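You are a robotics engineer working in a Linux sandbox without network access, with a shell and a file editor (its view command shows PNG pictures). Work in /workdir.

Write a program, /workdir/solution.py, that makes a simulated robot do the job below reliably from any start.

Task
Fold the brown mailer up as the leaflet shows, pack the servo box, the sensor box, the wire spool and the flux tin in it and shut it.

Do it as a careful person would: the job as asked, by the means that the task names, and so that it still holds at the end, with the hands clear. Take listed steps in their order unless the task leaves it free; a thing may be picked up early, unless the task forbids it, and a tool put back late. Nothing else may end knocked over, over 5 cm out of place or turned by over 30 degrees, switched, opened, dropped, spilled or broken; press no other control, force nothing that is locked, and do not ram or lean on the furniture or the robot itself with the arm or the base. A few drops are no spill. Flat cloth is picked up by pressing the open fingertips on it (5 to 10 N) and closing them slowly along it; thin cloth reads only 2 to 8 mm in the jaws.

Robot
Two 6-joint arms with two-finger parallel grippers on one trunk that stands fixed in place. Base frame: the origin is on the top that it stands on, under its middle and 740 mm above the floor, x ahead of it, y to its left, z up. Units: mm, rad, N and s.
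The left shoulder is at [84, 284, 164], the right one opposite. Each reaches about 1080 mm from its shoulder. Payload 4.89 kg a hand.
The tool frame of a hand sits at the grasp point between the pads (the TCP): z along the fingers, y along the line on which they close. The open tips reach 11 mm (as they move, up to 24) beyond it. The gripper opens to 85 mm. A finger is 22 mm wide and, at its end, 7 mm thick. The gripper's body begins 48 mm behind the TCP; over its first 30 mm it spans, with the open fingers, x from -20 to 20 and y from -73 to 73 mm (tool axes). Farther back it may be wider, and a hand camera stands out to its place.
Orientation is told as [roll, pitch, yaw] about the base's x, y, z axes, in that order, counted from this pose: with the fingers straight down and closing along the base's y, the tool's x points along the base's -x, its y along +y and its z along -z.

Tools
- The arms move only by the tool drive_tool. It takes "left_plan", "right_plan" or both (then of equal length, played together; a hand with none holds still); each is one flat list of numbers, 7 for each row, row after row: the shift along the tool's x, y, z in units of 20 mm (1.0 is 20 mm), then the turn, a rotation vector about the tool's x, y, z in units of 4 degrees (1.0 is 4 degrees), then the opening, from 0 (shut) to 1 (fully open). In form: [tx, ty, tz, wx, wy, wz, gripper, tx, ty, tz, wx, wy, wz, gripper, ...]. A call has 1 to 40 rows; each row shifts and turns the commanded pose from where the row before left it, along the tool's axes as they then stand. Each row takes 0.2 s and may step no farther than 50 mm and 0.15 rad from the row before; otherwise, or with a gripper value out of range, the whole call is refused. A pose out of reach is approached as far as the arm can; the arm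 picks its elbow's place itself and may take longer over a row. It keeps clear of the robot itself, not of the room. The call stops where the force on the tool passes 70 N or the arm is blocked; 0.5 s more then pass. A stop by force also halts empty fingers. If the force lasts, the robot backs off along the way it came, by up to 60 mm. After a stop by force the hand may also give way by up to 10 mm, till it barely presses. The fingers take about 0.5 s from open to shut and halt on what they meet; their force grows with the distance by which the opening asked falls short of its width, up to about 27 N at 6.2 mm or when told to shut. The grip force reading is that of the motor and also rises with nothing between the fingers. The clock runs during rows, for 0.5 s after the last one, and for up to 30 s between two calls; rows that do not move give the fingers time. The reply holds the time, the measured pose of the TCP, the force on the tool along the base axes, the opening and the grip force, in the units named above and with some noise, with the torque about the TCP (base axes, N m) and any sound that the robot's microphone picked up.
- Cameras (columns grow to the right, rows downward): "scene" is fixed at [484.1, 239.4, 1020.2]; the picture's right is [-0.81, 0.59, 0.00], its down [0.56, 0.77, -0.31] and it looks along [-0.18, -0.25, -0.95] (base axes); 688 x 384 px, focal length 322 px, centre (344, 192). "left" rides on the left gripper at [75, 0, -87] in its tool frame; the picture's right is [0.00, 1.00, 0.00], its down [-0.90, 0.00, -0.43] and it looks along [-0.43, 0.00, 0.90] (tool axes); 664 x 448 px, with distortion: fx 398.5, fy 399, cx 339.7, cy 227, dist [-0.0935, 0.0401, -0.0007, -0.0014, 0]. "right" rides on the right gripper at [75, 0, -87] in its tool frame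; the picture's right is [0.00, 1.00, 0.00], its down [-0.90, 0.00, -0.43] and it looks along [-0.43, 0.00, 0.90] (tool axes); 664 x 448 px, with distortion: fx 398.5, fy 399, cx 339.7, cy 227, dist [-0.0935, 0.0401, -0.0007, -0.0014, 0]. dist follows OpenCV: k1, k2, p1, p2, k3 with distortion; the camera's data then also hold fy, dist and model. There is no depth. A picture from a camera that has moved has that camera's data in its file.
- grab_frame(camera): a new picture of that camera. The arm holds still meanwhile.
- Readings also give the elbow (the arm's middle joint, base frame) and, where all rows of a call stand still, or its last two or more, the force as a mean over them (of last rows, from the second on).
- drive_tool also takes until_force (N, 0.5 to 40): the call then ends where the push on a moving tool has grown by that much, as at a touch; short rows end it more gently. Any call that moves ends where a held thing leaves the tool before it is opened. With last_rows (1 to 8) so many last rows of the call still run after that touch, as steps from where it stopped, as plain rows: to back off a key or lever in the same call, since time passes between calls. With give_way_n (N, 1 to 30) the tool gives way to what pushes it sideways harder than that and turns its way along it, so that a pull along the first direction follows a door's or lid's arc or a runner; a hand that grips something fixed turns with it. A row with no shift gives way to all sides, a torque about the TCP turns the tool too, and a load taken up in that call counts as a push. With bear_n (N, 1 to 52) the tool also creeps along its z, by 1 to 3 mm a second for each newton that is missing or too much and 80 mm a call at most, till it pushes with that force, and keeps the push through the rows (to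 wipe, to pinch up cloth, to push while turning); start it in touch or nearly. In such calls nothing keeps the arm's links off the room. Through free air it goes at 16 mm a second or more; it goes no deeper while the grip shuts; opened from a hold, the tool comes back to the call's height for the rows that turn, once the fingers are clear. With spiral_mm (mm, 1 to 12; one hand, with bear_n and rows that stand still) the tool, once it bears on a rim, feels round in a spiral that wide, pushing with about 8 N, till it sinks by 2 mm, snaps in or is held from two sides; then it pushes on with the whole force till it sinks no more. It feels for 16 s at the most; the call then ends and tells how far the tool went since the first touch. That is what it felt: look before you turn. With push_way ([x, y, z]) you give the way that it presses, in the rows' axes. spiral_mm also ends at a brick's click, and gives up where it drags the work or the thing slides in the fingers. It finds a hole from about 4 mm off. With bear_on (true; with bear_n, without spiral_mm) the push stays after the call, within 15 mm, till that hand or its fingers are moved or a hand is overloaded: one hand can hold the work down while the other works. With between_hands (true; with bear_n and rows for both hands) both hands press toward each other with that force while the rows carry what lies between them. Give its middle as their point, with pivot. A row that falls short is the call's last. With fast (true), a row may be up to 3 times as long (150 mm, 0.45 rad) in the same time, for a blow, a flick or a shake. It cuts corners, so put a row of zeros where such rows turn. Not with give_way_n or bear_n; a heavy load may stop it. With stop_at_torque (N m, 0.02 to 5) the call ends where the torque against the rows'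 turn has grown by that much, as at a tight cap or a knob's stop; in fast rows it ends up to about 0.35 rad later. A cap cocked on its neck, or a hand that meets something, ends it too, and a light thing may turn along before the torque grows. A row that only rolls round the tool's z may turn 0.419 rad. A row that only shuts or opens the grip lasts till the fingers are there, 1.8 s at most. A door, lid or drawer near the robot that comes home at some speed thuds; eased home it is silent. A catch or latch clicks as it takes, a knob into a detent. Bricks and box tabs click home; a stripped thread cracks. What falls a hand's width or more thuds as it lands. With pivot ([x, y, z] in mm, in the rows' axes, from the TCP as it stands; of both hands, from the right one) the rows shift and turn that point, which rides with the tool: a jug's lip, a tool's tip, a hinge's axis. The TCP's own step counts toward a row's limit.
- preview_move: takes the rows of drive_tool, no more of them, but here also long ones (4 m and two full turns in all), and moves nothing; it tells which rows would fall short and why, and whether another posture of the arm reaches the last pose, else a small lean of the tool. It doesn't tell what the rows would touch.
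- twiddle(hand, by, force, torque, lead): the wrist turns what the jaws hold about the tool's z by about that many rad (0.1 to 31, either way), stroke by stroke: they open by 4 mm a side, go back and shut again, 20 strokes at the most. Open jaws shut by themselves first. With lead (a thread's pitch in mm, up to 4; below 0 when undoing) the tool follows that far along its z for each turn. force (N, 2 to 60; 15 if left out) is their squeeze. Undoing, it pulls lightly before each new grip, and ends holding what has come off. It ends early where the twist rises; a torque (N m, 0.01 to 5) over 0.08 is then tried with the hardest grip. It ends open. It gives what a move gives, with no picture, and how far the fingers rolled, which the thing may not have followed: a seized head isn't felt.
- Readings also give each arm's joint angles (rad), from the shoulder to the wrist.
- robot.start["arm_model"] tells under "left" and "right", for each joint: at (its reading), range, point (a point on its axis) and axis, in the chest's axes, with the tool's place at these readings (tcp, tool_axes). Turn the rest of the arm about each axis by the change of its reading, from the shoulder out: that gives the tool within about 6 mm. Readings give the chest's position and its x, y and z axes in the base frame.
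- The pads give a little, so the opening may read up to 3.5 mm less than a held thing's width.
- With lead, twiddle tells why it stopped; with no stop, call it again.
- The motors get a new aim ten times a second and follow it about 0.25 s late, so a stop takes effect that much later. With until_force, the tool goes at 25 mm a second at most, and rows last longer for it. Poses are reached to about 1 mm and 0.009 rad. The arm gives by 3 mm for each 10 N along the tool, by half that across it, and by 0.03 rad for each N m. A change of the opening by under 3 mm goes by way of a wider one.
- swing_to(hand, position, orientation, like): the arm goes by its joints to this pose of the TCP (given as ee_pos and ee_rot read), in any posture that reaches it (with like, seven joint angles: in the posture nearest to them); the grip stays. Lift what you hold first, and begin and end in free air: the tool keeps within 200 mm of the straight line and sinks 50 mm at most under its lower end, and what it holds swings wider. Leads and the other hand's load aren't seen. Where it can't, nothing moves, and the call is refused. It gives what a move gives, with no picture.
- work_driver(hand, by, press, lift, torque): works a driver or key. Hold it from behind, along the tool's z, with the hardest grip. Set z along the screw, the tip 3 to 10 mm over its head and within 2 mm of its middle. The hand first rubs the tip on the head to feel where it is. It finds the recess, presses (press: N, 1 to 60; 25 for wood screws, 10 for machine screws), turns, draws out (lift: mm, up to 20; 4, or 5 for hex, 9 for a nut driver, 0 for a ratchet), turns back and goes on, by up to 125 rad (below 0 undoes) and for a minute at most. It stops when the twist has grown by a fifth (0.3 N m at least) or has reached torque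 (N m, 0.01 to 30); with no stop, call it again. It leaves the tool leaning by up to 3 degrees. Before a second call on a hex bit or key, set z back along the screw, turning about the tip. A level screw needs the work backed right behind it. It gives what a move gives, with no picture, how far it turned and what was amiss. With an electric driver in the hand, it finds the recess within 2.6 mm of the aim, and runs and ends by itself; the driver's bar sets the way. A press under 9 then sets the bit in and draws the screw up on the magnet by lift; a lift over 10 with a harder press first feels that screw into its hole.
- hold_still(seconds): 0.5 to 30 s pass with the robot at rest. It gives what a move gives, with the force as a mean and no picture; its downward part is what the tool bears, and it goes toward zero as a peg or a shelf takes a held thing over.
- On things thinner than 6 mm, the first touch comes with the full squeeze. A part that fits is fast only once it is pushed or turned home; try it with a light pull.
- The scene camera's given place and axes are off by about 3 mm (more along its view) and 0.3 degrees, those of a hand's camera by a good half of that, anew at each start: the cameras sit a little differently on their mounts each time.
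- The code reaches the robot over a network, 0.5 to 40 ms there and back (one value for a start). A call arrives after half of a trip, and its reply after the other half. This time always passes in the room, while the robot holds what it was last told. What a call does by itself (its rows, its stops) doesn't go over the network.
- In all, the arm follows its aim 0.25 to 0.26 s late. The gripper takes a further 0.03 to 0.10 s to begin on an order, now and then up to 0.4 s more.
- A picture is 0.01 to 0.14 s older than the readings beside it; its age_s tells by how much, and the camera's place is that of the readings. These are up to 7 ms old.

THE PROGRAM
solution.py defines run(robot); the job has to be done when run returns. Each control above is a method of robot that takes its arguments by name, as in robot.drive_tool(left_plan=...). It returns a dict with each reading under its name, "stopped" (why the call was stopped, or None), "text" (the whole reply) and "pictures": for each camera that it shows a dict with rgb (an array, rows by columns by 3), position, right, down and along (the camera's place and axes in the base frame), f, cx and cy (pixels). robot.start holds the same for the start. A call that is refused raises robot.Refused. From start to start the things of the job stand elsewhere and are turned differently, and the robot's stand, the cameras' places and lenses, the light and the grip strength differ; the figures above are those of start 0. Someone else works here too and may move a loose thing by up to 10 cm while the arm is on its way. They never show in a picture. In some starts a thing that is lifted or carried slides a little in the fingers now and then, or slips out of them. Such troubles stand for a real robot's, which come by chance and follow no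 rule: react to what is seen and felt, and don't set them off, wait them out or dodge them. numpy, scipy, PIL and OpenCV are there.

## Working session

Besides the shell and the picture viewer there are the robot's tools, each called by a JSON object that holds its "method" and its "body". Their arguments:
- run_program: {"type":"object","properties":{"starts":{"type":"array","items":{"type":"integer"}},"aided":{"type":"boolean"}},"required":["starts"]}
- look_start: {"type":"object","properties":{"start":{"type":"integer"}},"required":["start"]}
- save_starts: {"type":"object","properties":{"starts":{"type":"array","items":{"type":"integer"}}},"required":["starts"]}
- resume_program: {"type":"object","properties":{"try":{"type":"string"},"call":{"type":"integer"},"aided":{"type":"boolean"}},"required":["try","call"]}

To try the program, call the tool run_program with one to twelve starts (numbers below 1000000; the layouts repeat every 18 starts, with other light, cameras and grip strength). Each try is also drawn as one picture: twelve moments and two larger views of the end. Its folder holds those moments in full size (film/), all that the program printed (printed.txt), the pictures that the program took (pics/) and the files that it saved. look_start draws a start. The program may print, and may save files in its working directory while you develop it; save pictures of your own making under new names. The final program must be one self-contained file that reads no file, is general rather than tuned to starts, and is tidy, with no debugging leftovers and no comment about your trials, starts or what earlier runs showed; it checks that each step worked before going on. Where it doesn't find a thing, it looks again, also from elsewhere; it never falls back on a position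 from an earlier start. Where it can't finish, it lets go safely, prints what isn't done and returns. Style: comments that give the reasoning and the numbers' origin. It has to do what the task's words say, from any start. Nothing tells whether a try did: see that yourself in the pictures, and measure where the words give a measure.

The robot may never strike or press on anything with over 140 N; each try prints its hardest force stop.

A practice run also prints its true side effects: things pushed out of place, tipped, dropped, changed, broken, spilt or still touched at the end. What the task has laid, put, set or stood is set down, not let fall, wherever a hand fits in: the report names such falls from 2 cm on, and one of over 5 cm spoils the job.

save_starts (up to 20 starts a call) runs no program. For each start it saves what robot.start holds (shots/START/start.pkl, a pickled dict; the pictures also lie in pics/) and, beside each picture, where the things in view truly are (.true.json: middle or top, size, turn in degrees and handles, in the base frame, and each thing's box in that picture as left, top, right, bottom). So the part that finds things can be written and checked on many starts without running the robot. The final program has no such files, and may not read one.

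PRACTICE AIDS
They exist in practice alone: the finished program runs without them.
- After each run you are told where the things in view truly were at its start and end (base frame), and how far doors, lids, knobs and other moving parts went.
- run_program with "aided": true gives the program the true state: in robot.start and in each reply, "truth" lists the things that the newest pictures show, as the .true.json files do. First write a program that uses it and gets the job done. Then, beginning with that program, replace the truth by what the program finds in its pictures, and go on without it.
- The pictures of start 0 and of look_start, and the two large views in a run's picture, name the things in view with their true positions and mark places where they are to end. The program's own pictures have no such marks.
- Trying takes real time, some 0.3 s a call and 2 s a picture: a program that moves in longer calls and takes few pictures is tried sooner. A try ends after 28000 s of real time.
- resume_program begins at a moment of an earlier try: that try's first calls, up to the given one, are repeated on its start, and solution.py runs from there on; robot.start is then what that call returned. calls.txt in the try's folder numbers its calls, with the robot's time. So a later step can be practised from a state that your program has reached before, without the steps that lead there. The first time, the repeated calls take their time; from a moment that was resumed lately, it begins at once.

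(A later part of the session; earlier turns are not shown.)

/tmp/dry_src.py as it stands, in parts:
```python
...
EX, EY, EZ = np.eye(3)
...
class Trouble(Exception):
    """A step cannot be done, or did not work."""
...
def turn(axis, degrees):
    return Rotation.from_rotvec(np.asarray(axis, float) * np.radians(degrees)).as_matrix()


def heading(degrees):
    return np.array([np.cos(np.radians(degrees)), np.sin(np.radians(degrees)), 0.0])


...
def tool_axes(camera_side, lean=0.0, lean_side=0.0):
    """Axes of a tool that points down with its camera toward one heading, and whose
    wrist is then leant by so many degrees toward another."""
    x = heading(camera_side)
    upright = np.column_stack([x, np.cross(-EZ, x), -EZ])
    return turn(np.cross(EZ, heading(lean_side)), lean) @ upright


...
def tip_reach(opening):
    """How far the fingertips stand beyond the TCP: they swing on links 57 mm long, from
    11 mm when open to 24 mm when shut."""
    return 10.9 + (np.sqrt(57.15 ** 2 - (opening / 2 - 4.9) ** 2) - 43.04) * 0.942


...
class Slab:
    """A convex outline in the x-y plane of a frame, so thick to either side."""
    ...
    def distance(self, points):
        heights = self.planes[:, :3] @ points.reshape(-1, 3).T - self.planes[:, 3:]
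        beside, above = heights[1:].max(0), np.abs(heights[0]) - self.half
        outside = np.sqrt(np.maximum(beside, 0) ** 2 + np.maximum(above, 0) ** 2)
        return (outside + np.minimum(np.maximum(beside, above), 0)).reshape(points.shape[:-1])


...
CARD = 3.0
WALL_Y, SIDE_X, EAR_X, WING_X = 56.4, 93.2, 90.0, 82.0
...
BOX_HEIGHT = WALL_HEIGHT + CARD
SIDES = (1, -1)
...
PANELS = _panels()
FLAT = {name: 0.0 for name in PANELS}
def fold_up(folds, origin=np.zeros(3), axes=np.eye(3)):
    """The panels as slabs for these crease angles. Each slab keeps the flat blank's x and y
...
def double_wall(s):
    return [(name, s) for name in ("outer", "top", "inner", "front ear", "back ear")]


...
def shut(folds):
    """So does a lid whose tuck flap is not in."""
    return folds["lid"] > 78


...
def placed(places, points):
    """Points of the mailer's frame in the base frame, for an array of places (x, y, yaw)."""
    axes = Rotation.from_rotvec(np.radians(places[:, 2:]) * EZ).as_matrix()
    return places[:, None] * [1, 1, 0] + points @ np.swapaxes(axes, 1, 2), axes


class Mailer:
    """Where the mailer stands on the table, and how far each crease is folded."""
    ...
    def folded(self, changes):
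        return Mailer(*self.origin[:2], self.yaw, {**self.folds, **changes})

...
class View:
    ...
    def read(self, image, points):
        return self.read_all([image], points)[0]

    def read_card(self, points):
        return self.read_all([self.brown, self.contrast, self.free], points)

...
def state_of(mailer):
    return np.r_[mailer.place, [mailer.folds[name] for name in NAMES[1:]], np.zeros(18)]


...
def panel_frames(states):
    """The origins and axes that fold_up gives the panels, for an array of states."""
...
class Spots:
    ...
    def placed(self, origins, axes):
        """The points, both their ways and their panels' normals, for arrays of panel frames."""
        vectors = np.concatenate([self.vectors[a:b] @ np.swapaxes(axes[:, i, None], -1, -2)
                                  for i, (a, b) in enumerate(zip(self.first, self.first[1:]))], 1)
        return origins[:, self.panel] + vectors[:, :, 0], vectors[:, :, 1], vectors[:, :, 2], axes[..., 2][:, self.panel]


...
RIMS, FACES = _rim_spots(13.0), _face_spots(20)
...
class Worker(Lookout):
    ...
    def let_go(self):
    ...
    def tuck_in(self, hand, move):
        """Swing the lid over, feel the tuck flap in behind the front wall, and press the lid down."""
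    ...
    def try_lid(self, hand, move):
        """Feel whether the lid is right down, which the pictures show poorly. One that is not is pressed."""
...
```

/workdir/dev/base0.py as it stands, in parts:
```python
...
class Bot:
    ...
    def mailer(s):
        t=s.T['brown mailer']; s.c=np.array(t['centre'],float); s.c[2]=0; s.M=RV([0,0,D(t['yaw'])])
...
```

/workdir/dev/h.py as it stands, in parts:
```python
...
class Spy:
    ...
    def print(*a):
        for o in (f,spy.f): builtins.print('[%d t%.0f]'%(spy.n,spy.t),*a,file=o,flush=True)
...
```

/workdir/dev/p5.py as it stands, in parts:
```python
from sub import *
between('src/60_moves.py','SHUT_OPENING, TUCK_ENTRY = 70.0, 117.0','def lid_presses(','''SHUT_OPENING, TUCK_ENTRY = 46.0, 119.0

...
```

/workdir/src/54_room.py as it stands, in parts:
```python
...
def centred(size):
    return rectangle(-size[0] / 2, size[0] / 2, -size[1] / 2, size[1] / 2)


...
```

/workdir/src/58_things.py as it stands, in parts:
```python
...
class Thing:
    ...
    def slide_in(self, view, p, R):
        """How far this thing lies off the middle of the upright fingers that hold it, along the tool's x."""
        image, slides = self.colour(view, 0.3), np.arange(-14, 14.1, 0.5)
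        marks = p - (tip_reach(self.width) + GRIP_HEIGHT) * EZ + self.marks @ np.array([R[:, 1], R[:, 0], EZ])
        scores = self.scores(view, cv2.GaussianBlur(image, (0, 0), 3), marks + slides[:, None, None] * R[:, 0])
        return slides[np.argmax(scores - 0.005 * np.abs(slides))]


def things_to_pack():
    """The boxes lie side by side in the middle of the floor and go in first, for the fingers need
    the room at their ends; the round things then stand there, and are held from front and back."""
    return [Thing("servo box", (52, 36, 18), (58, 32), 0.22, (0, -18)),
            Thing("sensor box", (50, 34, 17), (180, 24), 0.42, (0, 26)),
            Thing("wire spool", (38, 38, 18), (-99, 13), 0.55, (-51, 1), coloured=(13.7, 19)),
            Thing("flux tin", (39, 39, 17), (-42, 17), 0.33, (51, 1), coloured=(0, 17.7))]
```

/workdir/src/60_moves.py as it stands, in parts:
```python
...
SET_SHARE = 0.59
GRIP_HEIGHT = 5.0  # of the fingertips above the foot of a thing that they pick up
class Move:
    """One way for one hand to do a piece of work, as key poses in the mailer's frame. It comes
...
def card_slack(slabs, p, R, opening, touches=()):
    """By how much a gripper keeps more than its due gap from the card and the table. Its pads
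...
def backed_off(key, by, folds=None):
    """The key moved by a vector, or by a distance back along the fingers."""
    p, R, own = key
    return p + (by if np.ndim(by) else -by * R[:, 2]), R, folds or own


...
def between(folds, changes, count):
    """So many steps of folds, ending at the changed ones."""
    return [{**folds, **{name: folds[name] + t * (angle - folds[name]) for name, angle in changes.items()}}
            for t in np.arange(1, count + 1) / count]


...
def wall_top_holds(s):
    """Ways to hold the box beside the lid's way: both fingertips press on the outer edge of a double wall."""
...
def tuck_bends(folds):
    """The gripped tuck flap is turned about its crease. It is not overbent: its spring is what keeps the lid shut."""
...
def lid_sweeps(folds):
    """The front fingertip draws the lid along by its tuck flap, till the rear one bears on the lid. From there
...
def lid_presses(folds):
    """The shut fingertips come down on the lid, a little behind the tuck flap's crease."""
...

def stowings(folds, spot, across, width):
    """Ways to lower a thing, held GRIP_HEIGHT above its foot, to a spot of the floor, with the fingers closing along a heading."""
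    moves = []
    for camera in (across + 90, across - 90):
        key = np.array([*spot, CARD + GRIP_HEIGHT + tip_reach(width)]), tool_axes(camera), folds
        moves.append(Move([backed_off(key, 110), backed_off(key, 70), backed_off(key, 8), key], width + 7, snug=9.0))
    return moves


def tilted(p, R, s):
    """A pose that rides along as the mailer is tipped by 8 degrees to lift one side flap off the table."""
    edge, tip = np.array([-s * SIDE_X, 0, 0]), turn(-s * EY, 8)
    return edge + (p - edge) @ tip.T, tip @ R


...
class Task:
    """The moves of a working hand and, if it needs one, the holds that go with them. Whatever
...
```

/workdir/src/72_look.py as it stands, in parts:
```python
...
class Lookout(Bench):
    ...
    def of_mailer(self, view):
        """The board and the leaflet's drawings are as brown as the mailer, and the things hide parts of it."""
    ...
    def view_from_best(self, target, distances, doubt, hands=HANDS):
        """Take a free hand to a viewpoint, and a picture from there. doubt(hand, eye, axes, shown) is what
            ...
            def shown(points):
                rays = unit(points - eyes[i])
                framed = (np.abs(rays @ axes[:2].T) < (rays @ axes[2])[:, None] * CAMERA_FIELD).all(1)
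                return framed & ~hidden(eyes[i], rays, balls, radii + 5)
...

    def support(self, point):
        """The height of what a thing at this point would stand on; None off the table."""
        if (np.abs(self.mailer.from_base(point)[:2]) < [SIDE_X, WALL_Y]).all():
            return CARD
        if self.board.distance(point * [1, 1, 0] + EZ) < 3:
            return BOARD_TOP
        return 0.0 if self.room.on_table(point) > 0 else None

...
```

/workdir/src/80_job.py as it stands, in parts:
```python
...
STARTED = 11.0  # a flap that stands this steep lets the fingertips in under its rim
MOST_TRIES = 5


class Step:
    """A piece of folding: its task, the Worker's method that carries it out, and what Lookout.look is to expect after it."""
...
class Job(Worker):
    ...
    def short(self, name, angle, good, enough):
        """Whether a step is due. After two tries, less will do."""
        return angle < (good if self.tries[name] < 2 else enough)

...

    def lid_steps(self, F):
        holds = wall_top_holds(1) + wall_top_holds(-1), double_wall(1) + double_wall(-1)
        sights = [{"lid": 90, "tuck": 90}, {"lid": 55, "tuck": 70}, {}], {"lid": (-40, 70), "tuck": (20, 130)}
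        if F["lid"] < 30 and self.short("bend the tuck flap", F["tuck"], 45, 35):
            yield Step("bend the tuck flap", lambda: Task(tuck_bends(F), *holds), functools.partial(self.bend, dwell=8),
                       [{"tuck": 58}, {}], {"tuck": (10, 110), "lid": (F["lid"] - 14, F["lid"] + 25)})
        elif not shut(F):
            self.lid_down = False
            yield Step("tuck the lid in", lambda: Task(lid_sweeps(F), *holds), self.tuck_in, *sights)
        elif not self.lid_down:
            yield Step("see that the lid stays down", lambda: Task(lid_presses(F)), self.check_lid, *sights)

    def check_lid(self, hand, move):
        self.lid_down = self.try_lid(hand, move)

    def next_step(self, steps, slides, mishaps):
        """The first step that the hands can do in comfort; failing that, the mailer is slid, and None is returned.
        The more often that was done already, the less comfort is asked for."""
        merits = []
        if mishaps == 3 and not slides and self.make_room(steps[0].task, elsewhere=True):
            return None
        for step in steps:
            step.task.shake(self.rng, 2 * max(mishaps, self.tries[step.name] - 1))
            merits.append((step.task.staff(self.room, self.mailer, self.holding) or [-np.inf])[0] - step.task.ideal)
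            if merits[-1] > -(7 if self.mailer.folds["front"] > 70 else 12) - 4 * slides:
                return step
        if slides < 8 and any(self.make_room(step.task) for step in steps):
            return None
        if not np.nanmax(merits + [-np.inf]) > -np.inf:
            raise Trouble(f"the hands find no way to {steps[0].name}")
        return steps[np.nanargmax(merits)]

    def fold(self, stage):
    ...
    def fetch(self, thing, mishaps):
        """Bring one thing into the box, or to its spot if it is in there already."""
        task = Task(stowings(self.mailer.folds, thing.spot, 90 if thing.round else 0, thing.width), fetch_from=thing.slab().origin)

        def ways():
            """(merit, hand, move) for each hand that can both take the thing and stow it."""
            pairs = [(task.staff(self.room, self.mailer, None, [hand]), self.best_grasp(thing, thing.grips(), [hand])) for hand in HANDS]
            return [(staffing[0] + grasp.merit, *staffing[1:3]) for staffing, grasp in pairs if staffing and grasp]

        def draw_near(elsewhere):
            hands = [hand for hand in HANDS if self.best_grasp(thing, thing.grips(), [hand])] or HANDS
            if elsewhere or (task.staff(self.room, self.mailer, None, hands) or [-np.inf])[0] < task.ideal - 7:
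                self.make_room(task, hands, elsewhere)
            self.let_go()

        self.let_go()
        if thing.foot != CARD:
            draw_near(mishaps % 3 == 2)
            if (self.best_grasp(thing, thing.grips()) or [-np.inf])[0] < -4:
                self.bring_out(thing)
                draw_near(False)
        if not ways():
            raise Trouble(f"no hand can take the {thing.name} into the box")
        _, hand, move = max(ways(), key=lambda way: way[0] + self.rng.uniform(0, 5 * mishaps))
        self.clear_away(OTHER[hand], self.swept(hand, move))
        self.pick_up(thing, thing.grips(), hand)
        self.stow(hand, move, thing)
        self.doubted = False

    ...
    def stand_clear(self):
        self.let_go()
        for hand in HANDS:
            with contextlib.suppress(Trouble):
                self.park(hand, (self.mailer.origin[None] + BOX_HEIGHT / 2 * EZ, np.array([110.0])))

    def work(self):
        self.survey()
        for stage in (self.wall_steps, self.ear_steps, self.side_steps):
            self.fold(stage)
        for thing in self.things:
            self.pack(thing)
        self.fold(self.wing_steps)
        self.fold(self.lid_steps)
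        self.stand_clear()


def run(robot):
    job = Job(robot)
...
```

```bash
cd /workdir; cat > /tmp/e.py <<'E'
from dev.sub import *
between('src/60_moves.py','def stowings(','def tilted(','''def stowings(folds, spot, across, size):
    """Ways to lower a thing, held GRIP_HEIGHT above its foot, to a spot of the floor, with the fingers closing
    along a heading. Where the lid stands too close, the hand leans a little to the front."""
    moves = []
    for camera, lean in itertools.product((across + 90, across - 90), (0, 4, 8)):
        R = turn(EX, lean) @ tool_axes(camera)
        foot = np.array([*spot, CARD + size[1] / 2 * np.sin(np.radians(lean))])
        key = foot - (GRIP_HEIGHT + tip_reach(size[0])) * R[:, 2], R, folds
        moves.append(Move([backed_off(key, by * EZ) for by in (110, 70, 8, 0)], size[0] + 7, cost=lean / 3, snug=9.0))
    return moves


''')
sub('src/80_job.py','90 if thing.round else 0, thing.width)','90 if thing.round else 0, thing.size)')
sub('src/58_things.py','''off the middle of the upright fingers that hold it''','''off the middle of the fingers that hold it''')
sub('src/58_things.py','''        marks = p - (tip_reach(self.width) + GRIP_HEIGHT) * EZ + self.marks @ np.array([R[:, 1], R[:, 0], EZ])''',
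'''        marks = p + (tip_reach(self.width) + GRIP_HEIGHT) * R[:, 2] + self.marks @ np.array([R[:, 1], R[:, 0], -R[:, 2]])''')
sub('src/58_things.py','(0, -18)','(0, -19)'); sub('src/58_things.py','(0, 26)','(0, 24)')
E
PYTHONPATH=. python3 /tmp/e.py; cat > /tmp/d.py <<'E'
import sys; sys.path[:0]=['/workdir']
import os, numpy as np
exec(''.join(open('/workdir/src/'+f).read() for f in sorted(os.listdir('/workdir/src'))))
for lid in (-30,-25,-20,-15,-10,-5,0):
    F={**FLAT,'front':90,'back':90,'lid':lid,'tuck':23,**{(n,s):90 for n in ('front ear','back ear','outer','top','inner') for s in SIDES}}
    out=[]
    for t in things_to_pack()[:3]:
        mv=stowings(F,t.spot,90 if t.round else 0,t.size)
        out.append([round(min(float(card_slack(fold_up(F),m.p[k],m.R[k],m.opening)+9) for k in range(4)),1) for m in mv])
    print(lid,*out)
E
python3 /tmp/d.py; grep -h "things.*in box" runs/045*/log.txt | head -0; for s in 20 21 23 28 29 32 36; do grep -B30 "pack the servo" runs/045_start$s/rows.txt | grep -o "lid=-\?[0-9]*" | tail -1;  grep -o " lid=-\?[0-9]*" runs/045_start$s/rows.txt | awk -F= '$2<0 && $2>-32' | tail -12 | tr '\n' ' '; echo; done
```

```text
-30 [8.0, 18.5, 21.0, 25.3, 24.7, 21.0] [-11.9, -18.4, -8.1, 7.5, 16.6, 25.5] [2.9, 0.3, -3.9, 2.9, 0.3, -3.9]
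-25 [3.1, 13.4, 21.0, 25.3, 24.7, 21.0] [-18.4, -15.0, -15.0, 2.5, 11.6, 20.6] [2.7, 0.3, -3.9, 2.7, 0.3, -3.9]
-20 [-2.0, 8.1, 18.4, 25.3, 24.7, 21.0] [-7.0, -15.0, -17.8, -2.7, 6.4, 15.4] [1.6, 0.3, -3.9, 1.6, 0.3, -3.9]
-15 [-7.2, 2.6, 12.6, 25.3, 24.7, 21.0] [-8.4, -3.4, -11.2, -8.0, 1.0, 10.0] [-2.3, 0.3, -3.9, -2.3, 0.3, -3.9]
-10 [-12.5, -3.1, 4.3, 25.3, 24.7, 21.0] [-6.7, -8.7, -3.2, -15.1, -6.4, 2.7] [-6.2, 0.3, -3.9, -6.2, 0.3, -3.9]
-5 [-17.8, -14.5, -8.0, 13.4, 22.1, 21.0] [-10.8, -8.8, -4.1, -16.3, -14.7, -11.0] [-9.4, -5.5, -3.9, -9.4, -5.5, -3.9]
0 [-13.9, -14.7, -16.9, -0.0, 8.3, 17.9] [-24.6, -14.4, -10.4, -24.6, -15.8, -13.9] [-6.8, -8.0, -8.2, -6.8, -8.0, -8.2]
 lid=-22  lid=-22  lid=-22 
 lid=-22  lid=-23  lid=-23 
 lid=-26  lid=-26  lid=-26  lid=-26  lid=-26  lid=-26  lid=-27  lid=-26  lid=-27  lid=-27  lid=-27  lid=-27 
 lid=-20  lid=-20  lid=-20  lid=-21  lid=-23  lid=-22  lid=-23  lid=-22  lid=-22  lid=-22  lid=-22 
 lid=-23  lid=-24  lid=-24  lid=-25  lid=-25  lid=-25  lid=-25  lid=-25  lid=-25  lid=-25  lid=-24  lid=-25 
 lid=-23  lid=-23  lid=-23 
lid=-22
 lid=-22  lid=-22  lid=-22  lid=-22  lid=-20  lid=-21  lid=-20  lid=-21  lid=-20  lid=-20  lid=-22  lid=-22 
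```

```bash
cd /workdir; cat > /tmp/d.py <<'E'
import sys; sys.path[:0]=['/workdir']
import os, numpy as np
exec(''.join(open('/workdir/src/'+f).read() for f in sorted(os.listdir('/workdir/src'))))
for lid in (-25,-20,-15,-10):
    F={**FLAT,'front':90,'back':90,'lid':lid,'tuck':23,**{(n,s):90 for n in ('front ear','back ear','outer','top','inner') for s in SIDES}}
    out=[]; t=things_to_pack()[3]
    for y in (1,3,5,7):
        mv=stowings(F,(51,y),90 if t.round else 0,t.size)[:3]
        out.append([round(min(float(card_slack(fold_up(F),m.p[k],m.R[k],m.opening)+9) for k in range(4)),1) for m in mv])
    print(lid,*out)
E
python3 /tmp/d.py; grep -n "def stow" -A24 src/74_work.py | head -0; for s in 23 28 29 36; do grep -A22 "pack the wire" runs/045_start$s/rows.txt | grep "^ #" | cut -c1-90 | tail -6; echo; done
```

```text
-25 [2.3, -0.0, -4.0] [0.5, 1.4, -3.2] [-1.3, 3.1, -1.7] [-3.2, 2.9, 0.1]
-20 [1.5, -0.0, -4.0] [-0.4, 1.4, -3.2] [-2.2, 3.1, -1.7] [-4.1, 2.2, 0.1]
-15 [-2.3, -0.0, -4.0] [-4.3, 1.4, -3.2] [-6.2, 2.1, -1.7] [-8.1, 0.2, 0.1]
-10 [-6.2, -0.0, -4.0] [-8.2, -1.6, -3.2] [-9.1, -3.6, -1.7] [-8.5, -5.5, 0.1]
 #386 r t892 [-50.3   0.3  39.2] F [-0.7  0.4 -0.5] w37.7  H [-0.7 -1.1  0.3] [0.7 1.1] -0
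 #387 r t893 [-50.9   0.9  31.2] F [0.3 0.7 0.4] w37.7  H [ 0.1  0.6 -0.5] [0.7 1.1] -0  s
 #388 r t895 [-49.9   0.5  30.9] F [-0.1 -0.1 -0.1] w45.6 front=87 back=88 i+=85 H [ 0.2 -
 #389 r t896 [-50.9   0.7  41.3] F [ 0.2 -1.  -0.9] w45.6  H [ 0.1 -0.2 -0.3] [0.7 1.1] -0
 #390 r t898 [-50.7   1.5 139.8] F [-0.3 -0.1  0.1] w45.6  H [0.2 0.5 0.2] [0.7 1.1] -0   
 #392 r t905 [-376.2  348.3  134.2] F [0.1 0.7 0.1] w59.5  H [ 0.  -0.6  0.5] [0.7 1.1] -0

 #399 r t958 [-49.3   0.8  29.6] F [0.2 0.1 0.1] w44.8  H [ 0.2  0.6 -0.3] [1.3 2.4] 0   
 #400 r t959 [-49.5   0.7  39.9] F [-0.1  0.2  0.9] w44.8  H [ 0.  -0.1 -0.1] [1.3 2.4] 0 
 #401 r t961 [-49.8   1.3 140.5] F [-0.1 -0.2  0. ] w44.8  H [ 0.6  0.5 -0.5] [1.3 2.4] 0 
 #403 r t965 [ 340.5 -227.6  139.5] F [ 0.4 -0.8  0.3] w59.7  H [ 0.6 -0.6 -0.9] [1.3 2.4]
 #405 r t966 [ 337.7 -226.8   72.2] F [-0.1 -0.8  0.6] w59.7  H [ 1.1  0.2 -0.2] [1.3 2.4]
 #406 r t969 [ 338.5 -225.4   35.9] F [ 0.   0.1 -0.3] w59.7  H [ 0.2  0.2 -0.3] [1.3 2.4]

 #414 l t956 [-51.6   0.4  30.8] F [-0.2  0.2  0.3] w45.7  H [-0.2  0.2 -1. ] [0.2 1.9] -0
 #415 l t957 [-51.5   0.9  40.5] F [-0.1 -0.3  0.6] w45.7  H [-0.2 -0.   0.1] [0.2 1.9] -0
 #416 l t959 [-51.5   0.9 140.3] F [-0.3 -0.3  0.1] w45.7  H [ 0.2 -0.1  0.2] [0.2 1.9] -0
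 #418 l t964 [490.9  50.9 134.8] F [ 0.6 -0.1 -0. ] w59.5  H [0.  1.  0.1] [0.2 1.9] -0   
 #420 l t965 [490.8  49.6  69.7] F [ 1.3  0.1 -0.6] w59.5  H [0.5 0.1 0. ] [0.2 1.9] -0   
 #421 l t967 [490.4  49.7  34.6] F [-0.3 -0.3  0.7] w59.5  H [-0.2 -0.   0.7] [0.2 1.9] -0

 #410 r t948 [ 338.5 -183.4   69.8] F [-0.7 -0.5  0.5] w58.0  H [ 0.2 -0.3  1. ] [-0.3  2.
 #411 r t950 [ 339.6 -183.2   35.5] F [ 0.5  0.4 -0.1] w58.0  H [ 0.3 -0.1  0.2] [-0.3  2.
 #412 r t951 [ 339.5 -183.3   36. ] F [-0.   0.3  1.8] w37.9  H [ 0.1 -0.5  0.4] [-0.3  2.
 #413 r t952 [ 339.3 -182.8   44.4] F [-0.4  0.   0.4] w37.9  H [0.8 0.4 1. ] [-0.3  2.2] 
 #414 r t954 [ 338.1 -184.1  104.5] F [ 0.3  0.4 -1. ] w37.9  H [ 0.4 -0.8  0.1] [-0.3  2.
 #415 r t957 [-49.7   2.8 140.5] F [-0.9  0.4 -1. ] w37.9  H [-0.1 -0.3 -0.3] [-0.3  2.2] 
```

```bash
cd /workdir; cat > /tmp/e.py <<'E'
from dev.sub import *
between('src/60_moves.py','def stowings(','def tilted(','''def stowings(folds, thing):
    """Ways to lower a thing, held GRIP_HEIGHT above its foot, to its spot on the floor. Where the lid stands too
    close, the hand leans a little to the front; fingers that close from front and back then need more room there."""
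    moves = []
    for camera, lean in itertools.product((0, 180) if thing.round else (90, -90), (0, 4) if thing.round else (0, 4, 8)):
        R = turn(EX, lean) @ tool_axes(camera)
        foot = np.array([*thing.spot, CARD + thing.size[1] / 2 * np.sin(np.radians(lean))]) + 0.8 * lean * thing.round * EY
        key = foot - (GRIP_HEIGHT + tip_reach(thing.width)) * R[:, 2], R, folds
        moves.append(Move([backed_off(key, by * EZ) for by in (110, 70, 8, 0)], thing.width + 7, cost=lean / 3, snug=10.0))
    return moves


''')
sub('src/80_job.py','stowings(self.mailer.folds, thing.spot, 90 if thing.round else 0, thing.size)','stowings(self.mailer.folds, thing)')

# lid check
sub('src/72_look.py','''    def support(self, point):''','''    def might_be(self, alternatives):
        """Which of some other foldings of the shut box the pictures cannot rule out. Within the box's outline
        card looks like card, so each is judged by those of its spots that would stand out against the room."""
        box = Slab(self.mailer.origin + BOX_HEIGHT / 2 * EZ, self.mailer.axes, centred((2 * SIDE_X, 2 * WALL_Y)), BOX_HEIGHT / 2)
        spots = FACES.placed(*panel_frames(np.array([state_of(self.mailer.folded(changes)) for changes in alternatives])))[0]
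        outside, possible = box.distance(spots) > 10, np.ones(len(alternatives), bool)
        owners, spots = np.eye(len(alternatives))[np.nonzero(outside)[0]], spots[outside]

        def standing_out(eye):
            return box.distance(eye + (spots - eye) * np.linspace(0.7, 1.7, 21)[:, None, None]).min(0) > 10

        def doubt(hand, eye, axes, shown):
            return 20 * (1 - np.minimum((standing_out(eye) & shown(spots)) @ owners / 7, 1)[possible].mean())

        for _ in range(3):
            view = self.of_mailer(self.view_from_best(box.origin + 45 * EZ, (300, 380), doubt))
            brown, _, free = view.read_card(spots)
            seen = free * standing_out(view.eye)
            possible &= seen * (1 - brown) @ owners < np.maximum(0.6 * seen @ owners, 1.8)
            if not possible.any():
                break
        return possible

    def support(self, point):''')
between('src/80_job.py','    def lid_steps(','    def next_step(','''    def lid_steps(self, F):
        holds = wall_top_holds(1) + wall_top_holds(-1), double_wall(1) + double_wall(-1)
        sights = [{}], {"lid": (-40, 70), "tuck": (20, 130)}
        if F["lid"] < 30 and self.short("bend the tuck flap", F["tuck"], 45, 35):
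            yield Step("bend the tuck flap", lambda: Task(tuck_bends(F), *holds), functools.partial(self.bend, dwell=8),
                       [{"tuck": 58}, {}], {"tuck": (10, 110), "lid": (F["lid"] - 14, F["lid"] + 25)})
        elif not shut(F):
            yield Step("tuck the lid in", lambda: Task(lid_sweeps(F), *holds), self.shut_lid, *sights)
        elif not self.lid_down:
            yield Step("see that the lid stays down", lambda: Task(lid_presses(F)), self.check_lid, *sights)

    def shut_lid(self, hand, move):
        self.lid_down = False
        self.tuck_in(hand, move)
        self.mailer = self.mailer.folded(SPRUNG_LIDS[1])
        self.let_go()
        self.see_lid()

    def check_lid(self, hand, move):
        self.lid_down = self.try_lid(hand, move)
        self.see_lid()

    def see_lid(self):
        """The hands keep clear of a lid that has sprung up till they have seen that it has not."""
        self.mailer = self.mailer.folded(SPRUNG_LIDS[1])
        if not self.might_be(SPRUNG_LIDS).any():
            self.mailer = self.mailer.folded({"lid": 90.0, "tuck": 90.0})

''')
sub('src/80_job.py','''        self.mailer = self.mailer.folded(SPRUNG_LIDS[1])
        self.let_go()
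        self.see_lid()
''','''        self.see_lid()
''')
sub('src/80_job.py','''        self.mailer = self.mailer.folded(SPRUNG_LIDS[1])
        if not self.might_be''','''        self.mailer = self.mailer.folded(SPRUNG_LIDS[1])
        self.let_go()
        if not self.might_be''')
sub('src/80_job.py','MOST_TRIES = 5\n','''MOST_TRIES = 5
SPRUNG_LIDS = [{"lid": lid, "tuck": 70.0} for lid in (42.0, 53.0, 62.0)]  # about SET_SHARE of a right angle
''')
sub('src/80_job.py','''        self.fold(self.lid_steps)
        self.stand_clear()
''','''        self.fold(self.lid_steps)
        if self.might_be([{("wing", s): 5.0} for s in SIDES]).any():
            raise Trouble("a wing of the lid may be sticking out")
        self.stand_clear()
''')
E
PYTHONPATH=. python3 /tmp/e.py; grep -n "def centred" -A3 src/54_room.py; python3 - <<'E'
exec(open('/workdir/dev/rp.py').read())
m=Mailer(0,0,0,{k:90. for k in PANELS}); box=Slab(m.origin + BOX_HEIGHT / 2 * EZ, m.axes, centred((2 * SIDE_X, 2 * WALL_Y)), BOX_HEIGHT / 2)
for ch in SPRUNG_LIDS+[{("wing", s): 5.0} for s in SIDES]:
    sp=FACES.placed(*panel_frames(state_of(m.folded(ch))[None]))[0][0]; o=box.distance(sp)>10; print(ch,o.sum(),sp[o][:8].round() if 'lid' not in ch else '')
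E
```

```text
52:def centred(size):
53-    return rectangle(-size[0] / 2, size[0] / 2, -size[1] / 2, size[1] / 2)
54-
55-
{'lid': 42.0, 'tuck': 70.0} 78 
{'lid': 53.0, 'tuck': 70.0} 74 
{'lid': 62.0, 'tuck': 70.0} 64 
{('wing', 1): 5.0} 6 [[110.  36.  57.]
 [110.  16.  57.]
 [110.  -4.  57.]
 [110. -24.  57.]
 [130.  -4.  55.]
 [130. -24.  55.]]
{('wing', -1): 5.0} 6 [[-130.   -4.   55.]
 [-130.  -24.   55.]
 [-110.   36.   57.]
 [-110.   16.   57.]
 [-110.   -4.   57.]
 [-110.  -24.   57.]]
```

```bash
cd /workdir; cat dev/rolls.py; python3 dev/rolls.py 045 | cut -c1-200; for s in 33 37 20 23; do echo == $s; n=$(grep -n "roll the .* side in" runs/045_start$s/rows.txt | head -1 | cut -d: -f1); head -$n runs/045_start$s/rows.txt | tail -16 | grep -v judge | cut -c1-150; done
```

```text
import re,sys,glob
for d in sorted(glob.glob('/workdir/runs/%s_start*'%sys.argv[1])):
    L=open(d+'/rows.txt').read().split('\n'); F={}; cur=None
    for i,l in enumerate(L):
        if l.startswith(' #'):
            for k,v in re.findall(r' (\w+[+-]?)=(-?\d+)',l): F[k]=int(v)
            if cur:
                cur['n']+=1
                s=cur['s']
                if cur['n']==2: cur['sweep']=(F.get('o'+s),F.get('t'+s),F.get('i'+s),'f',F.get('front'),'b',F.get('back'),'fe',F.get('fe'+s),'be',F.get('be'+s))
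                if 'lick' in l: cur['click']=cur['n']
        m=re.search(r'roll the (\w+) side in$',l)
        if m:
            s='+' if m[1]=='right' else '-'
            p=re.sub(r'array|cpu.*|prepared|\s+',' ',L[i-1]); g=re.search(r'err (\[.*?\])',L[i-2])
            cur=dict(n=0,s=s,p=re.sub(r'\s+',' ',p),pre=(F.get('o'+s),F.get('t'+s),F.get('i'+s)),g=g and g[1])
        elif cur and ('look err' in l or '] (' in l):
            if cur['pre'][1]<20: print(d[-2:],cur['s'],cur['p'],cur['g'],cur['pre'],cur.get('sweep'),'click',cur.get('click'))
            cur=None
20 - [231 t587] left [-206.6 0. 85.4] [ 34.2 -0. -94. ] hold ( ([90. , 27.9, 46.4]), ([ 0. , 34.2, -94. ]))  [-0.1 -1.3  0.8] (47, 1, 1) (90, 99, 52, 'f', 86, 'b', 89, 'fe', 90, 'be', 89) click 13
20 + [290 t713] left [206. -3.8 78.5] [-50. 15. -85.3] hold ( ([-89.8, 0. , 51.8]), ([ 0., 0., -100.]))  [ 1.4 -2.2 -0.1] (47, 1, 1) (90, 99, 53, 'f', 89, 'b', 89, 'fe', 89, 'be', 89) click 13
21 + [234 t592] right [206. -6.6 76.7] [-50. 29.6 -81.4] hold ( ([-90. , 31.9, 47.4]), ([ 0. , 17.4, -98.5]))  [-0.4 -1.7 -0.7] (47, 1, 1) (90, 99, 48, 'f', 87, 'b', 89, 'fe', 90, 'be', 92) click 18
21 - [292 t719] left [-204.5 -6.2 79.9] [ 50. -15. -85.3] hold ( ([89.8, 0. , 51.8]), ([ 0., 0., -100.]))  [-2.7 -2.2 -0.1] (48, 1, 1) (90, 99, 56, 'f', 89, 'b', 89, 'fe', 92, 'be', 89) click 7
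23 - [241 t623] left [-206.6 -3.8 78. ] [ 50. 15. -85.3] hold ( ([90. , 31.9, 47.4]), ([ 0. , 17.4, -98.5]))  [-1.8 -0.7  0.6] (46, 1, 1) (90, 99, 52, 'f', 87, 'b', 89, 'fe', 89, 'be', 89) click 8
23 + [296 t741] right [208.2 -0. 83.9] [-34.2 0. -94. ] hold ( ([-89.8, 20. , 51.8]), ([ 0., 0., -100.]))  [ 1.  -1.3  0.4] (47, 1, 1) (90, 99, 51, 'f', 89, 'b', 89, 'fe', 89, 'be', 89) click 11
28 - [260 t681] right [-205.1 0. 86.8] [ 34.2 -0. -94. ] hold ( ([90. , 10.7, 42.2]), ([ 0. , 64.3, -76.6]))  [-2.3  0.3  0.9] (48, 1, 1) (90, 99, 51, 'f', 87, 'b', 88, 'fe', 89, 'be', 89) click 14
28 + [318 t806] left [206.7 -0. 85.4] [-34.2 0. -94. ] hold ( ([-89.8, -20. , 51.8]), ([ 0., 0., -100.]))  [ 0.5 -0.7  0.2] (48, 1, 1) (90, 99, 52, 'f', 87, 'b', 89, 'fe', 89, 'be', 89) click 11
29 - [280 t696] left [-205.4 0. 86.5] [ 34.2 -0. -94. ] hold ( ([90. , 21.9, 47.4]), ([ 0. , 17.4, -98.5]))  [ 2.4 -1.3  2.2] (47, 1, 1) (90, 99, 49, 'f', 86, 'b', 89, 'fe', 89, 'be', 89) click 13
29 + [327 t795] right [205. -6.2 79.4] [-50. -15. -85.3] hold ( ([-89.8, -20. , 51.8]), ([ 0., 0., -100.]))  [ 1.2 -1.8  0.8] (47, 1, 1) (90, 99, 53, 'f', 86, 'b', 89, 'fe', 89, 'be', 89) click 11
32 - [261 t657] right [-205.7 0. 86.3] [ 34.2 -0. -94. ] hold ( ([90. , 17.9, 46.4]), ([ 0. , 34.2, -94. ]))  [ 0.8 -1.1  1.2] (47, 1, 1) (89, 98, 53, 'f', 89, 'b', 90, 'fe', 89, 'be', 89) click 11
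32 + [325 t792] right [206.3 -13.8 78.2] [-50. 15. -85.3] hold ( ([-89.8, 13.8, 51. ]), ([ 0. , 25.9, -96.6]))  [0.4 0.3 0.5] (47, 1, 1) (90, 99, 50, 'f', 89, 'b', 90, 'fe', 89, 'be', 89) click 12
33 - [279 t689] right [-207.2 -13.8 77.4] [ 50. 15. -85.3] hold ( ([90. , 20.7, 42.2]), ([ 0. , 64.3, -76.6]))  [-0.9 -1.9  0.9] (46, 1, 1) (88, 73, 82, 'f', 86, 'b', 91, 'fe', 89, 'be', 89) click Non
36 + [268 t659] left [204.7 -13.8 79.7] [-50. 15. -85.3] hold ( ([-90. , 27.9, 46.4]), ([ 0. , 34.2, -94. ]))  [ 0.7 -1.6 -1.2] (48, 1, 1) (90, 99, 51, 'f', 87, 'b', 89, 'fe', 90, 'be', 89) click 12
36 - [324 t773] right [-207.9 -13.8 83.9] [ 34.2 16.3 -92.5] hold ( ([89.8, 20. , 51.8]), ([ 0., 0., -100.]))  [-1.1  0.3 -0.1] (47, 1, 1) (90, 99, 51, 'f', 89, 'b', 89, 'fe', 89, 'be', 89) click 12
37 + [305 t706] left [207.4 -0. 84.7] [-34.2 0. -94. ] hold ( ([-90. , 14.1, 44.6]), ([ 0. , 50. , -86.6]))  [-0.3 -0.9 -2.8] (46, 1, 1) (89, 72, 83, 'f', 88, 'b', 91, 'fe', 89, 'be', 89) click None
== 33
 #267 l t670 [ 45.3 -55.2  52.6] F [-0.4  0.3  0.3] w23.6  H [ 0.3  0.8 -0.1] [0.5 1.5] 0   
 #268 r t672 [-88.9 185.  268.4] F [-0.1 -0.2  0.3] w0.0  H [-0.7 -0.   0. ] [0.5 1.5] 0   
[269 t672]     look err [-0.5 -1.5 -0.2] fe+=87(+4) 
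 #270 l t677 [ 89.6   0.4 144.9] F [ 0.4  0.1 -0.2] w23.6  H [-1.1  0.4 -1.3] [0.4 1.5] 0   
[271 t677]     glance m1.00 s0.02 moved [ 0.1  0.4 -0.1] err [-0.1 -1.5 -0.3] fe+=87(+4) 
 #272 l t678 [90.  31.1 64.9] F [ 0.6 -0.4  0.2] w23.6  H [ 0.4 -0.1  1.2] [0.1 1.5] 0   
 #273 l t680 [89.5 35.7 51. ] F [-0.2  0.1  0. ] w23.6  H [ 0.1 -0.4  0.2] [0.1 1.5] 0   
 #274 l t681 [89.5 35.7 51. ] F [-0.1 -0.1  0.1] w2.9 be+=89 H [-0.1  1.2  0.5] [-0.9  1.5] -1   
 #275 l t684 [89.8 20.5 41.9] F [ 0.2  0.5 -0.5] w2.9 back=90 be+=88 H [-0.   0.1  1.5] [-2.   4.5] -2 1  
 #276 l t685 [89.5 20.3 40.4] F [-0.2 -0.1  2.9] w2.9 back=91 H [ 1.1 -0.1  0.5] [-2.   4.5] -2   
 #277 l t686 [89.4 20.2 40.3] F [ 0.9 -0.6  6.3] w2.9  H [ 0.5  0.1 -0.9] [-2.   4.5] -2   
 #278 r t689 [-258.9  -21.1  129. ] F [-0.5 -0.8  0.1] w56.3 back=91 H [ 0.3 -0.3  6.8] [-2.   4.5] -2   
[279 t689]     glance m0.88 s0.01 moved [-2.7 -2.9 -0.8] err [-0.9 -1.9  0.9] fe+=87(+4) 
[279 t689]   prepared right [-207.2  -13.8   77.4] [ 50.   15.  -85.3] hold (array([90. , 20.7, 42.2]), array([  0. ,  64.3, -76.6])) cpu 55 real 1890
[279 t689] roll the left side in
== 37
 #292 r t685 [63.9 12.4 51.6] F [0.8 0.7 2.2] w2.9  H [-0.1  0.8 -0.7] [98.1 68.5] -0   
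 #293 r t687 [-34.6 -56.9  51.5] F [0.  0.  0.3] w25.9 front=88 H [ 0.5 -0.4  0. ] [-0.3 -0.9] -0   
 #294 r t688 [-38.3 -57.   64.9] F [ 0.3  0.6 -0.3] w25.9  H [-0.6  0.2  0.2] [-0.3 -0.9] -0   
 #295 r t689 [-62.5 -56.5 148.2] F [ 0.9 -0.1 -0.1] w25.9  H [ 0.4 -0.2 -0.6] [-0.3 -0.9] -0   
 #296 r t693 [-91.3  13.  153.5] F [0.2 0.2 0.6] w24.3  H [-0.3 -0.1  0.3] [-0.3 -0.9] -0   
[297 t693]     glance m1.00 s0.00 moved [ 0.4  0.  -0. ] err [0.2 0.5 0.3] be+=87(+5) 
 #298 r t695 [-91.5  27.5  70.7] F [ 0.1 -0.3  0.2] w24.3  H [ 0.1 -0.8 -0.1] [-0.2 -0.5] -0   
 #299 r t696 [-90.1  30.2  55.2] F [0.3 0.  0.2] w24.3  H [-0.3 -0.8  0.4] [-0.2 -0.5] -0   
 #300 r t698 [-90.1  30.2  55.2] F [ 0.2  0.1 -0.1] w3.1 o+=46 H [ 0.1  0.9 -0.1] [1.3 2.3] 2   
 #301 r t701 [-91.3  14.   44.8] F [-0.5  0.6  0.4] w3.0 back=90 be-=86 H [-0.   1.   0.2] [2.  6.2] 4 1  
 #302 r t702 [-90.4  13.7  43.1] F [-0.5 -0.   2.8] w3.0 back=91 be-=86 H [-0.6  0.8  0.5] [2.8 5. ] 4   
 #303 r t703 [-90.3  13.6  42.9] F [-1.  -1.   6.1] w3.0 be+=87 H [ 0.4  0.1 -0.2] [2.8 5. ] 4   
 #304 l t706 [249.4   2.5 138.6] F [ 0.7 -0.2 -0.1] w56.9  H [ 0.3 -1.4  5.1] [2.8 5. ] 4   
[305 t706]     glance m0.90 s0.02 moved [-4.6  1.8  0.9] err [-0.3 -0.9 -2.8]  BAD
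[305 t706]   prepared left [207.4  -0.   84.7] [-34.2   0.  -94. ] hold (array([-90. ,  14.1,  44.6]), array([  0. ,  50. , -86.6])) cpu 63 real 1898 
[305 t706] roll the right side in
== 20
[218 t562]     look err [-0.7  1.9 -0.3] be+=87(+4) o-=48(+1) 
 #219 r t564 [ 27.5 -58.8  51. ] F [ 0.3 -0.2  0.2] w25.9 front=86 t+=0 H [-0.1 -0.3 -0.1] [ 0.7 -1.9] 0   
 #220 r t565 [ 27.6 -58.6  65.4] F [-0.2 -0.7  0.1] w25.9  H [0.  0.  0.3] [ 0.7 -1.9] 0   
 #221 r t566 [ 27.  -58.6 151.1] F [-0.8 -0.   0.1] w25.9  H [ 0.6 -0.3  0.9] [ 0.7 -1.9] 0   
 #222 r t570 [ 89.4  40.4 153.2] F [ 0.4  0.1 -0.1] w23.6  H [-0.  -0.4  0.6] [ 0.7 -1.9] 0   
[223 t570]     glance m1.00 s0.00 moved [-0.3  0.5 -0.3] err [-0.5  1.3 -0.6]  
 #224 r t572 [90.6 43.6 67.2] F [ 0.5 -0.5  0.3] w23.6  H [-0.1  0.5  0. ] [ 0.5 -1.3] 1   
 #225 r t573 [90.  43.1 52.4] F [-0.1 -0.  -0. ] w23.6  H [-0.1 -0.4 -0.1] [ 0.5 -1.3] 1   
 #226 r t575 [90.  43.1 52.4] F [-0.1  0.3  0.2] w2.8 be+=89 H [-0.2 -0.9 -0.1] [-1.   0.3] -0   
 #227 r t577 [89.3 26.6 45.7] F [ 1.1 -0.7  1.6] w2.8 back=89 H [0.1 0.6 0. ] [-1.9  0.7] -1   
 #228 r t578 [89.3 26.4 45.6] F [1.1 0.2 5.6] w2.8  H [ 0.3 -0.3  0.3] [-1.9  0.7] -1   
 #229 r t579 [89.3 26.4 45.6] F [-0.6 -0.3  8.6] w2.8  H [ 0.9 -0.2  0.6] [-1.9  0.7] -1   
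 #230 l t587 [-247.    -0.6  141.1] F [0.1 0.1 0. ] w56.2 front=86 H [-0.2 -0.   8. ] [-1.9  0.7] -1   
[231 t587]     glance m0.98 s0.00 moved [ 1.7  1.3 -0.5] err [-0.1 -1.3  0.8]  
[231 t587]   prepared left [-206.6    0.    85.4] [ 34.2  -0.  -94. ] hold (array([90. , 27.9, 46.4]), array([  0. ,  34.2, -94. ])) cpu 41 real 1640 
[231 t587] roll the left side in
== 23
 #228 r t597 [ 49.7 -56.6  51.9] F [0.1 0.2 0.1] w26.1 front=87 H [-0.9 -0.7  0.2] [-1.1  0.5] -1   
 #229 r t599 [ 50.5 -57.2  66.3] F [-0.7  0.3  1. ] w26.1  H [-0.3 -0.2  0. ] [-1.1  0.5] -1   
 #230 r t600 [ 50.5 -55.8 151.1] F [-0.8  0.4 -1. ] w26.1  H [0.8 0.1 0.3] [-1.1  0.5] -1   
 #231 r t609 [ 84.   44.2 153.6] F [ 0.4  0.4 -0.7] w24.2  H [-0.3  0.1 -0.2] [-1.1  0.5] -1   
 #232 r t611 [ 89.5  57.5 151.4] F [ 0.3 -0.   0.1] w24.2  H [ 0.2 -0.4 -0.5] [-1.1  0.5] -1   
[233 t611]     glance m1.00 s0.01 moved [-0.6  0.  -0.2] err [ 1.7 -0.5  0.4] fe+=87(+4) be+=86(+5) 
 #234 r t612 [90.4 47.7 67.5] F [ 0.6  0.4 -0.2] w24.2  H [-0.2 -0.3  0.6] [-1.7  0.5] -0   
 #235 r t614 [89.8 45.1 52.1] F [-0.1 -0.3  0. ] w24.2  H [-0.2  0.1  0.4] [-1.7  0.5] -0   
 #236 r t616 [89.8 45.2 52.2] F [ 0.1  0.1 -0.1] w2.5 be+=89 H [-0.4  0.1  0. ] [-0.7  1.5] -0   
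 #237 r t618 [90.3 31.7 47.3] F [ 0.5 -0.5 -0.4] w2.5 back=89 be+=88 H [-0.5  0.3  0. ] [-1.7  3.5] -1   
 #238 r t619 [89.6 31.  46.9] F [-0.1  0.2  2.9] w2.5  H [0.4 0.3 0.2] [-1.7  2.5] -1   
 #239 r t620 [89.7 30.8 46.8] F [-0.5 -0.1  7.7] w2.5 back=89 H [-0.7 -0.5  0.4] [-1.7  2.5] -1   
 #240 l t623 [-257.6  -13.5  130. ] F [-0.2  0.2 -0.6] w56.1  H [ 0.4 -0.1  8. ] [-1.7  2.5] -1   
[241 t623]     glance m0.90 s0.00 moved [ 3.5 -1.8 -0.8] err [-1.8 -0.7  0.6] fe+=87(+5) 
[241 t623]   prepared left [-206.6   -3.8   78. ] [ 50.   15.  -85.3] hold (array([90. , 31.9, 47.4]), array([  0. ,  17.4, -98.5])) cpu 43 real 1679 
[241 t623] roll the left side in
```

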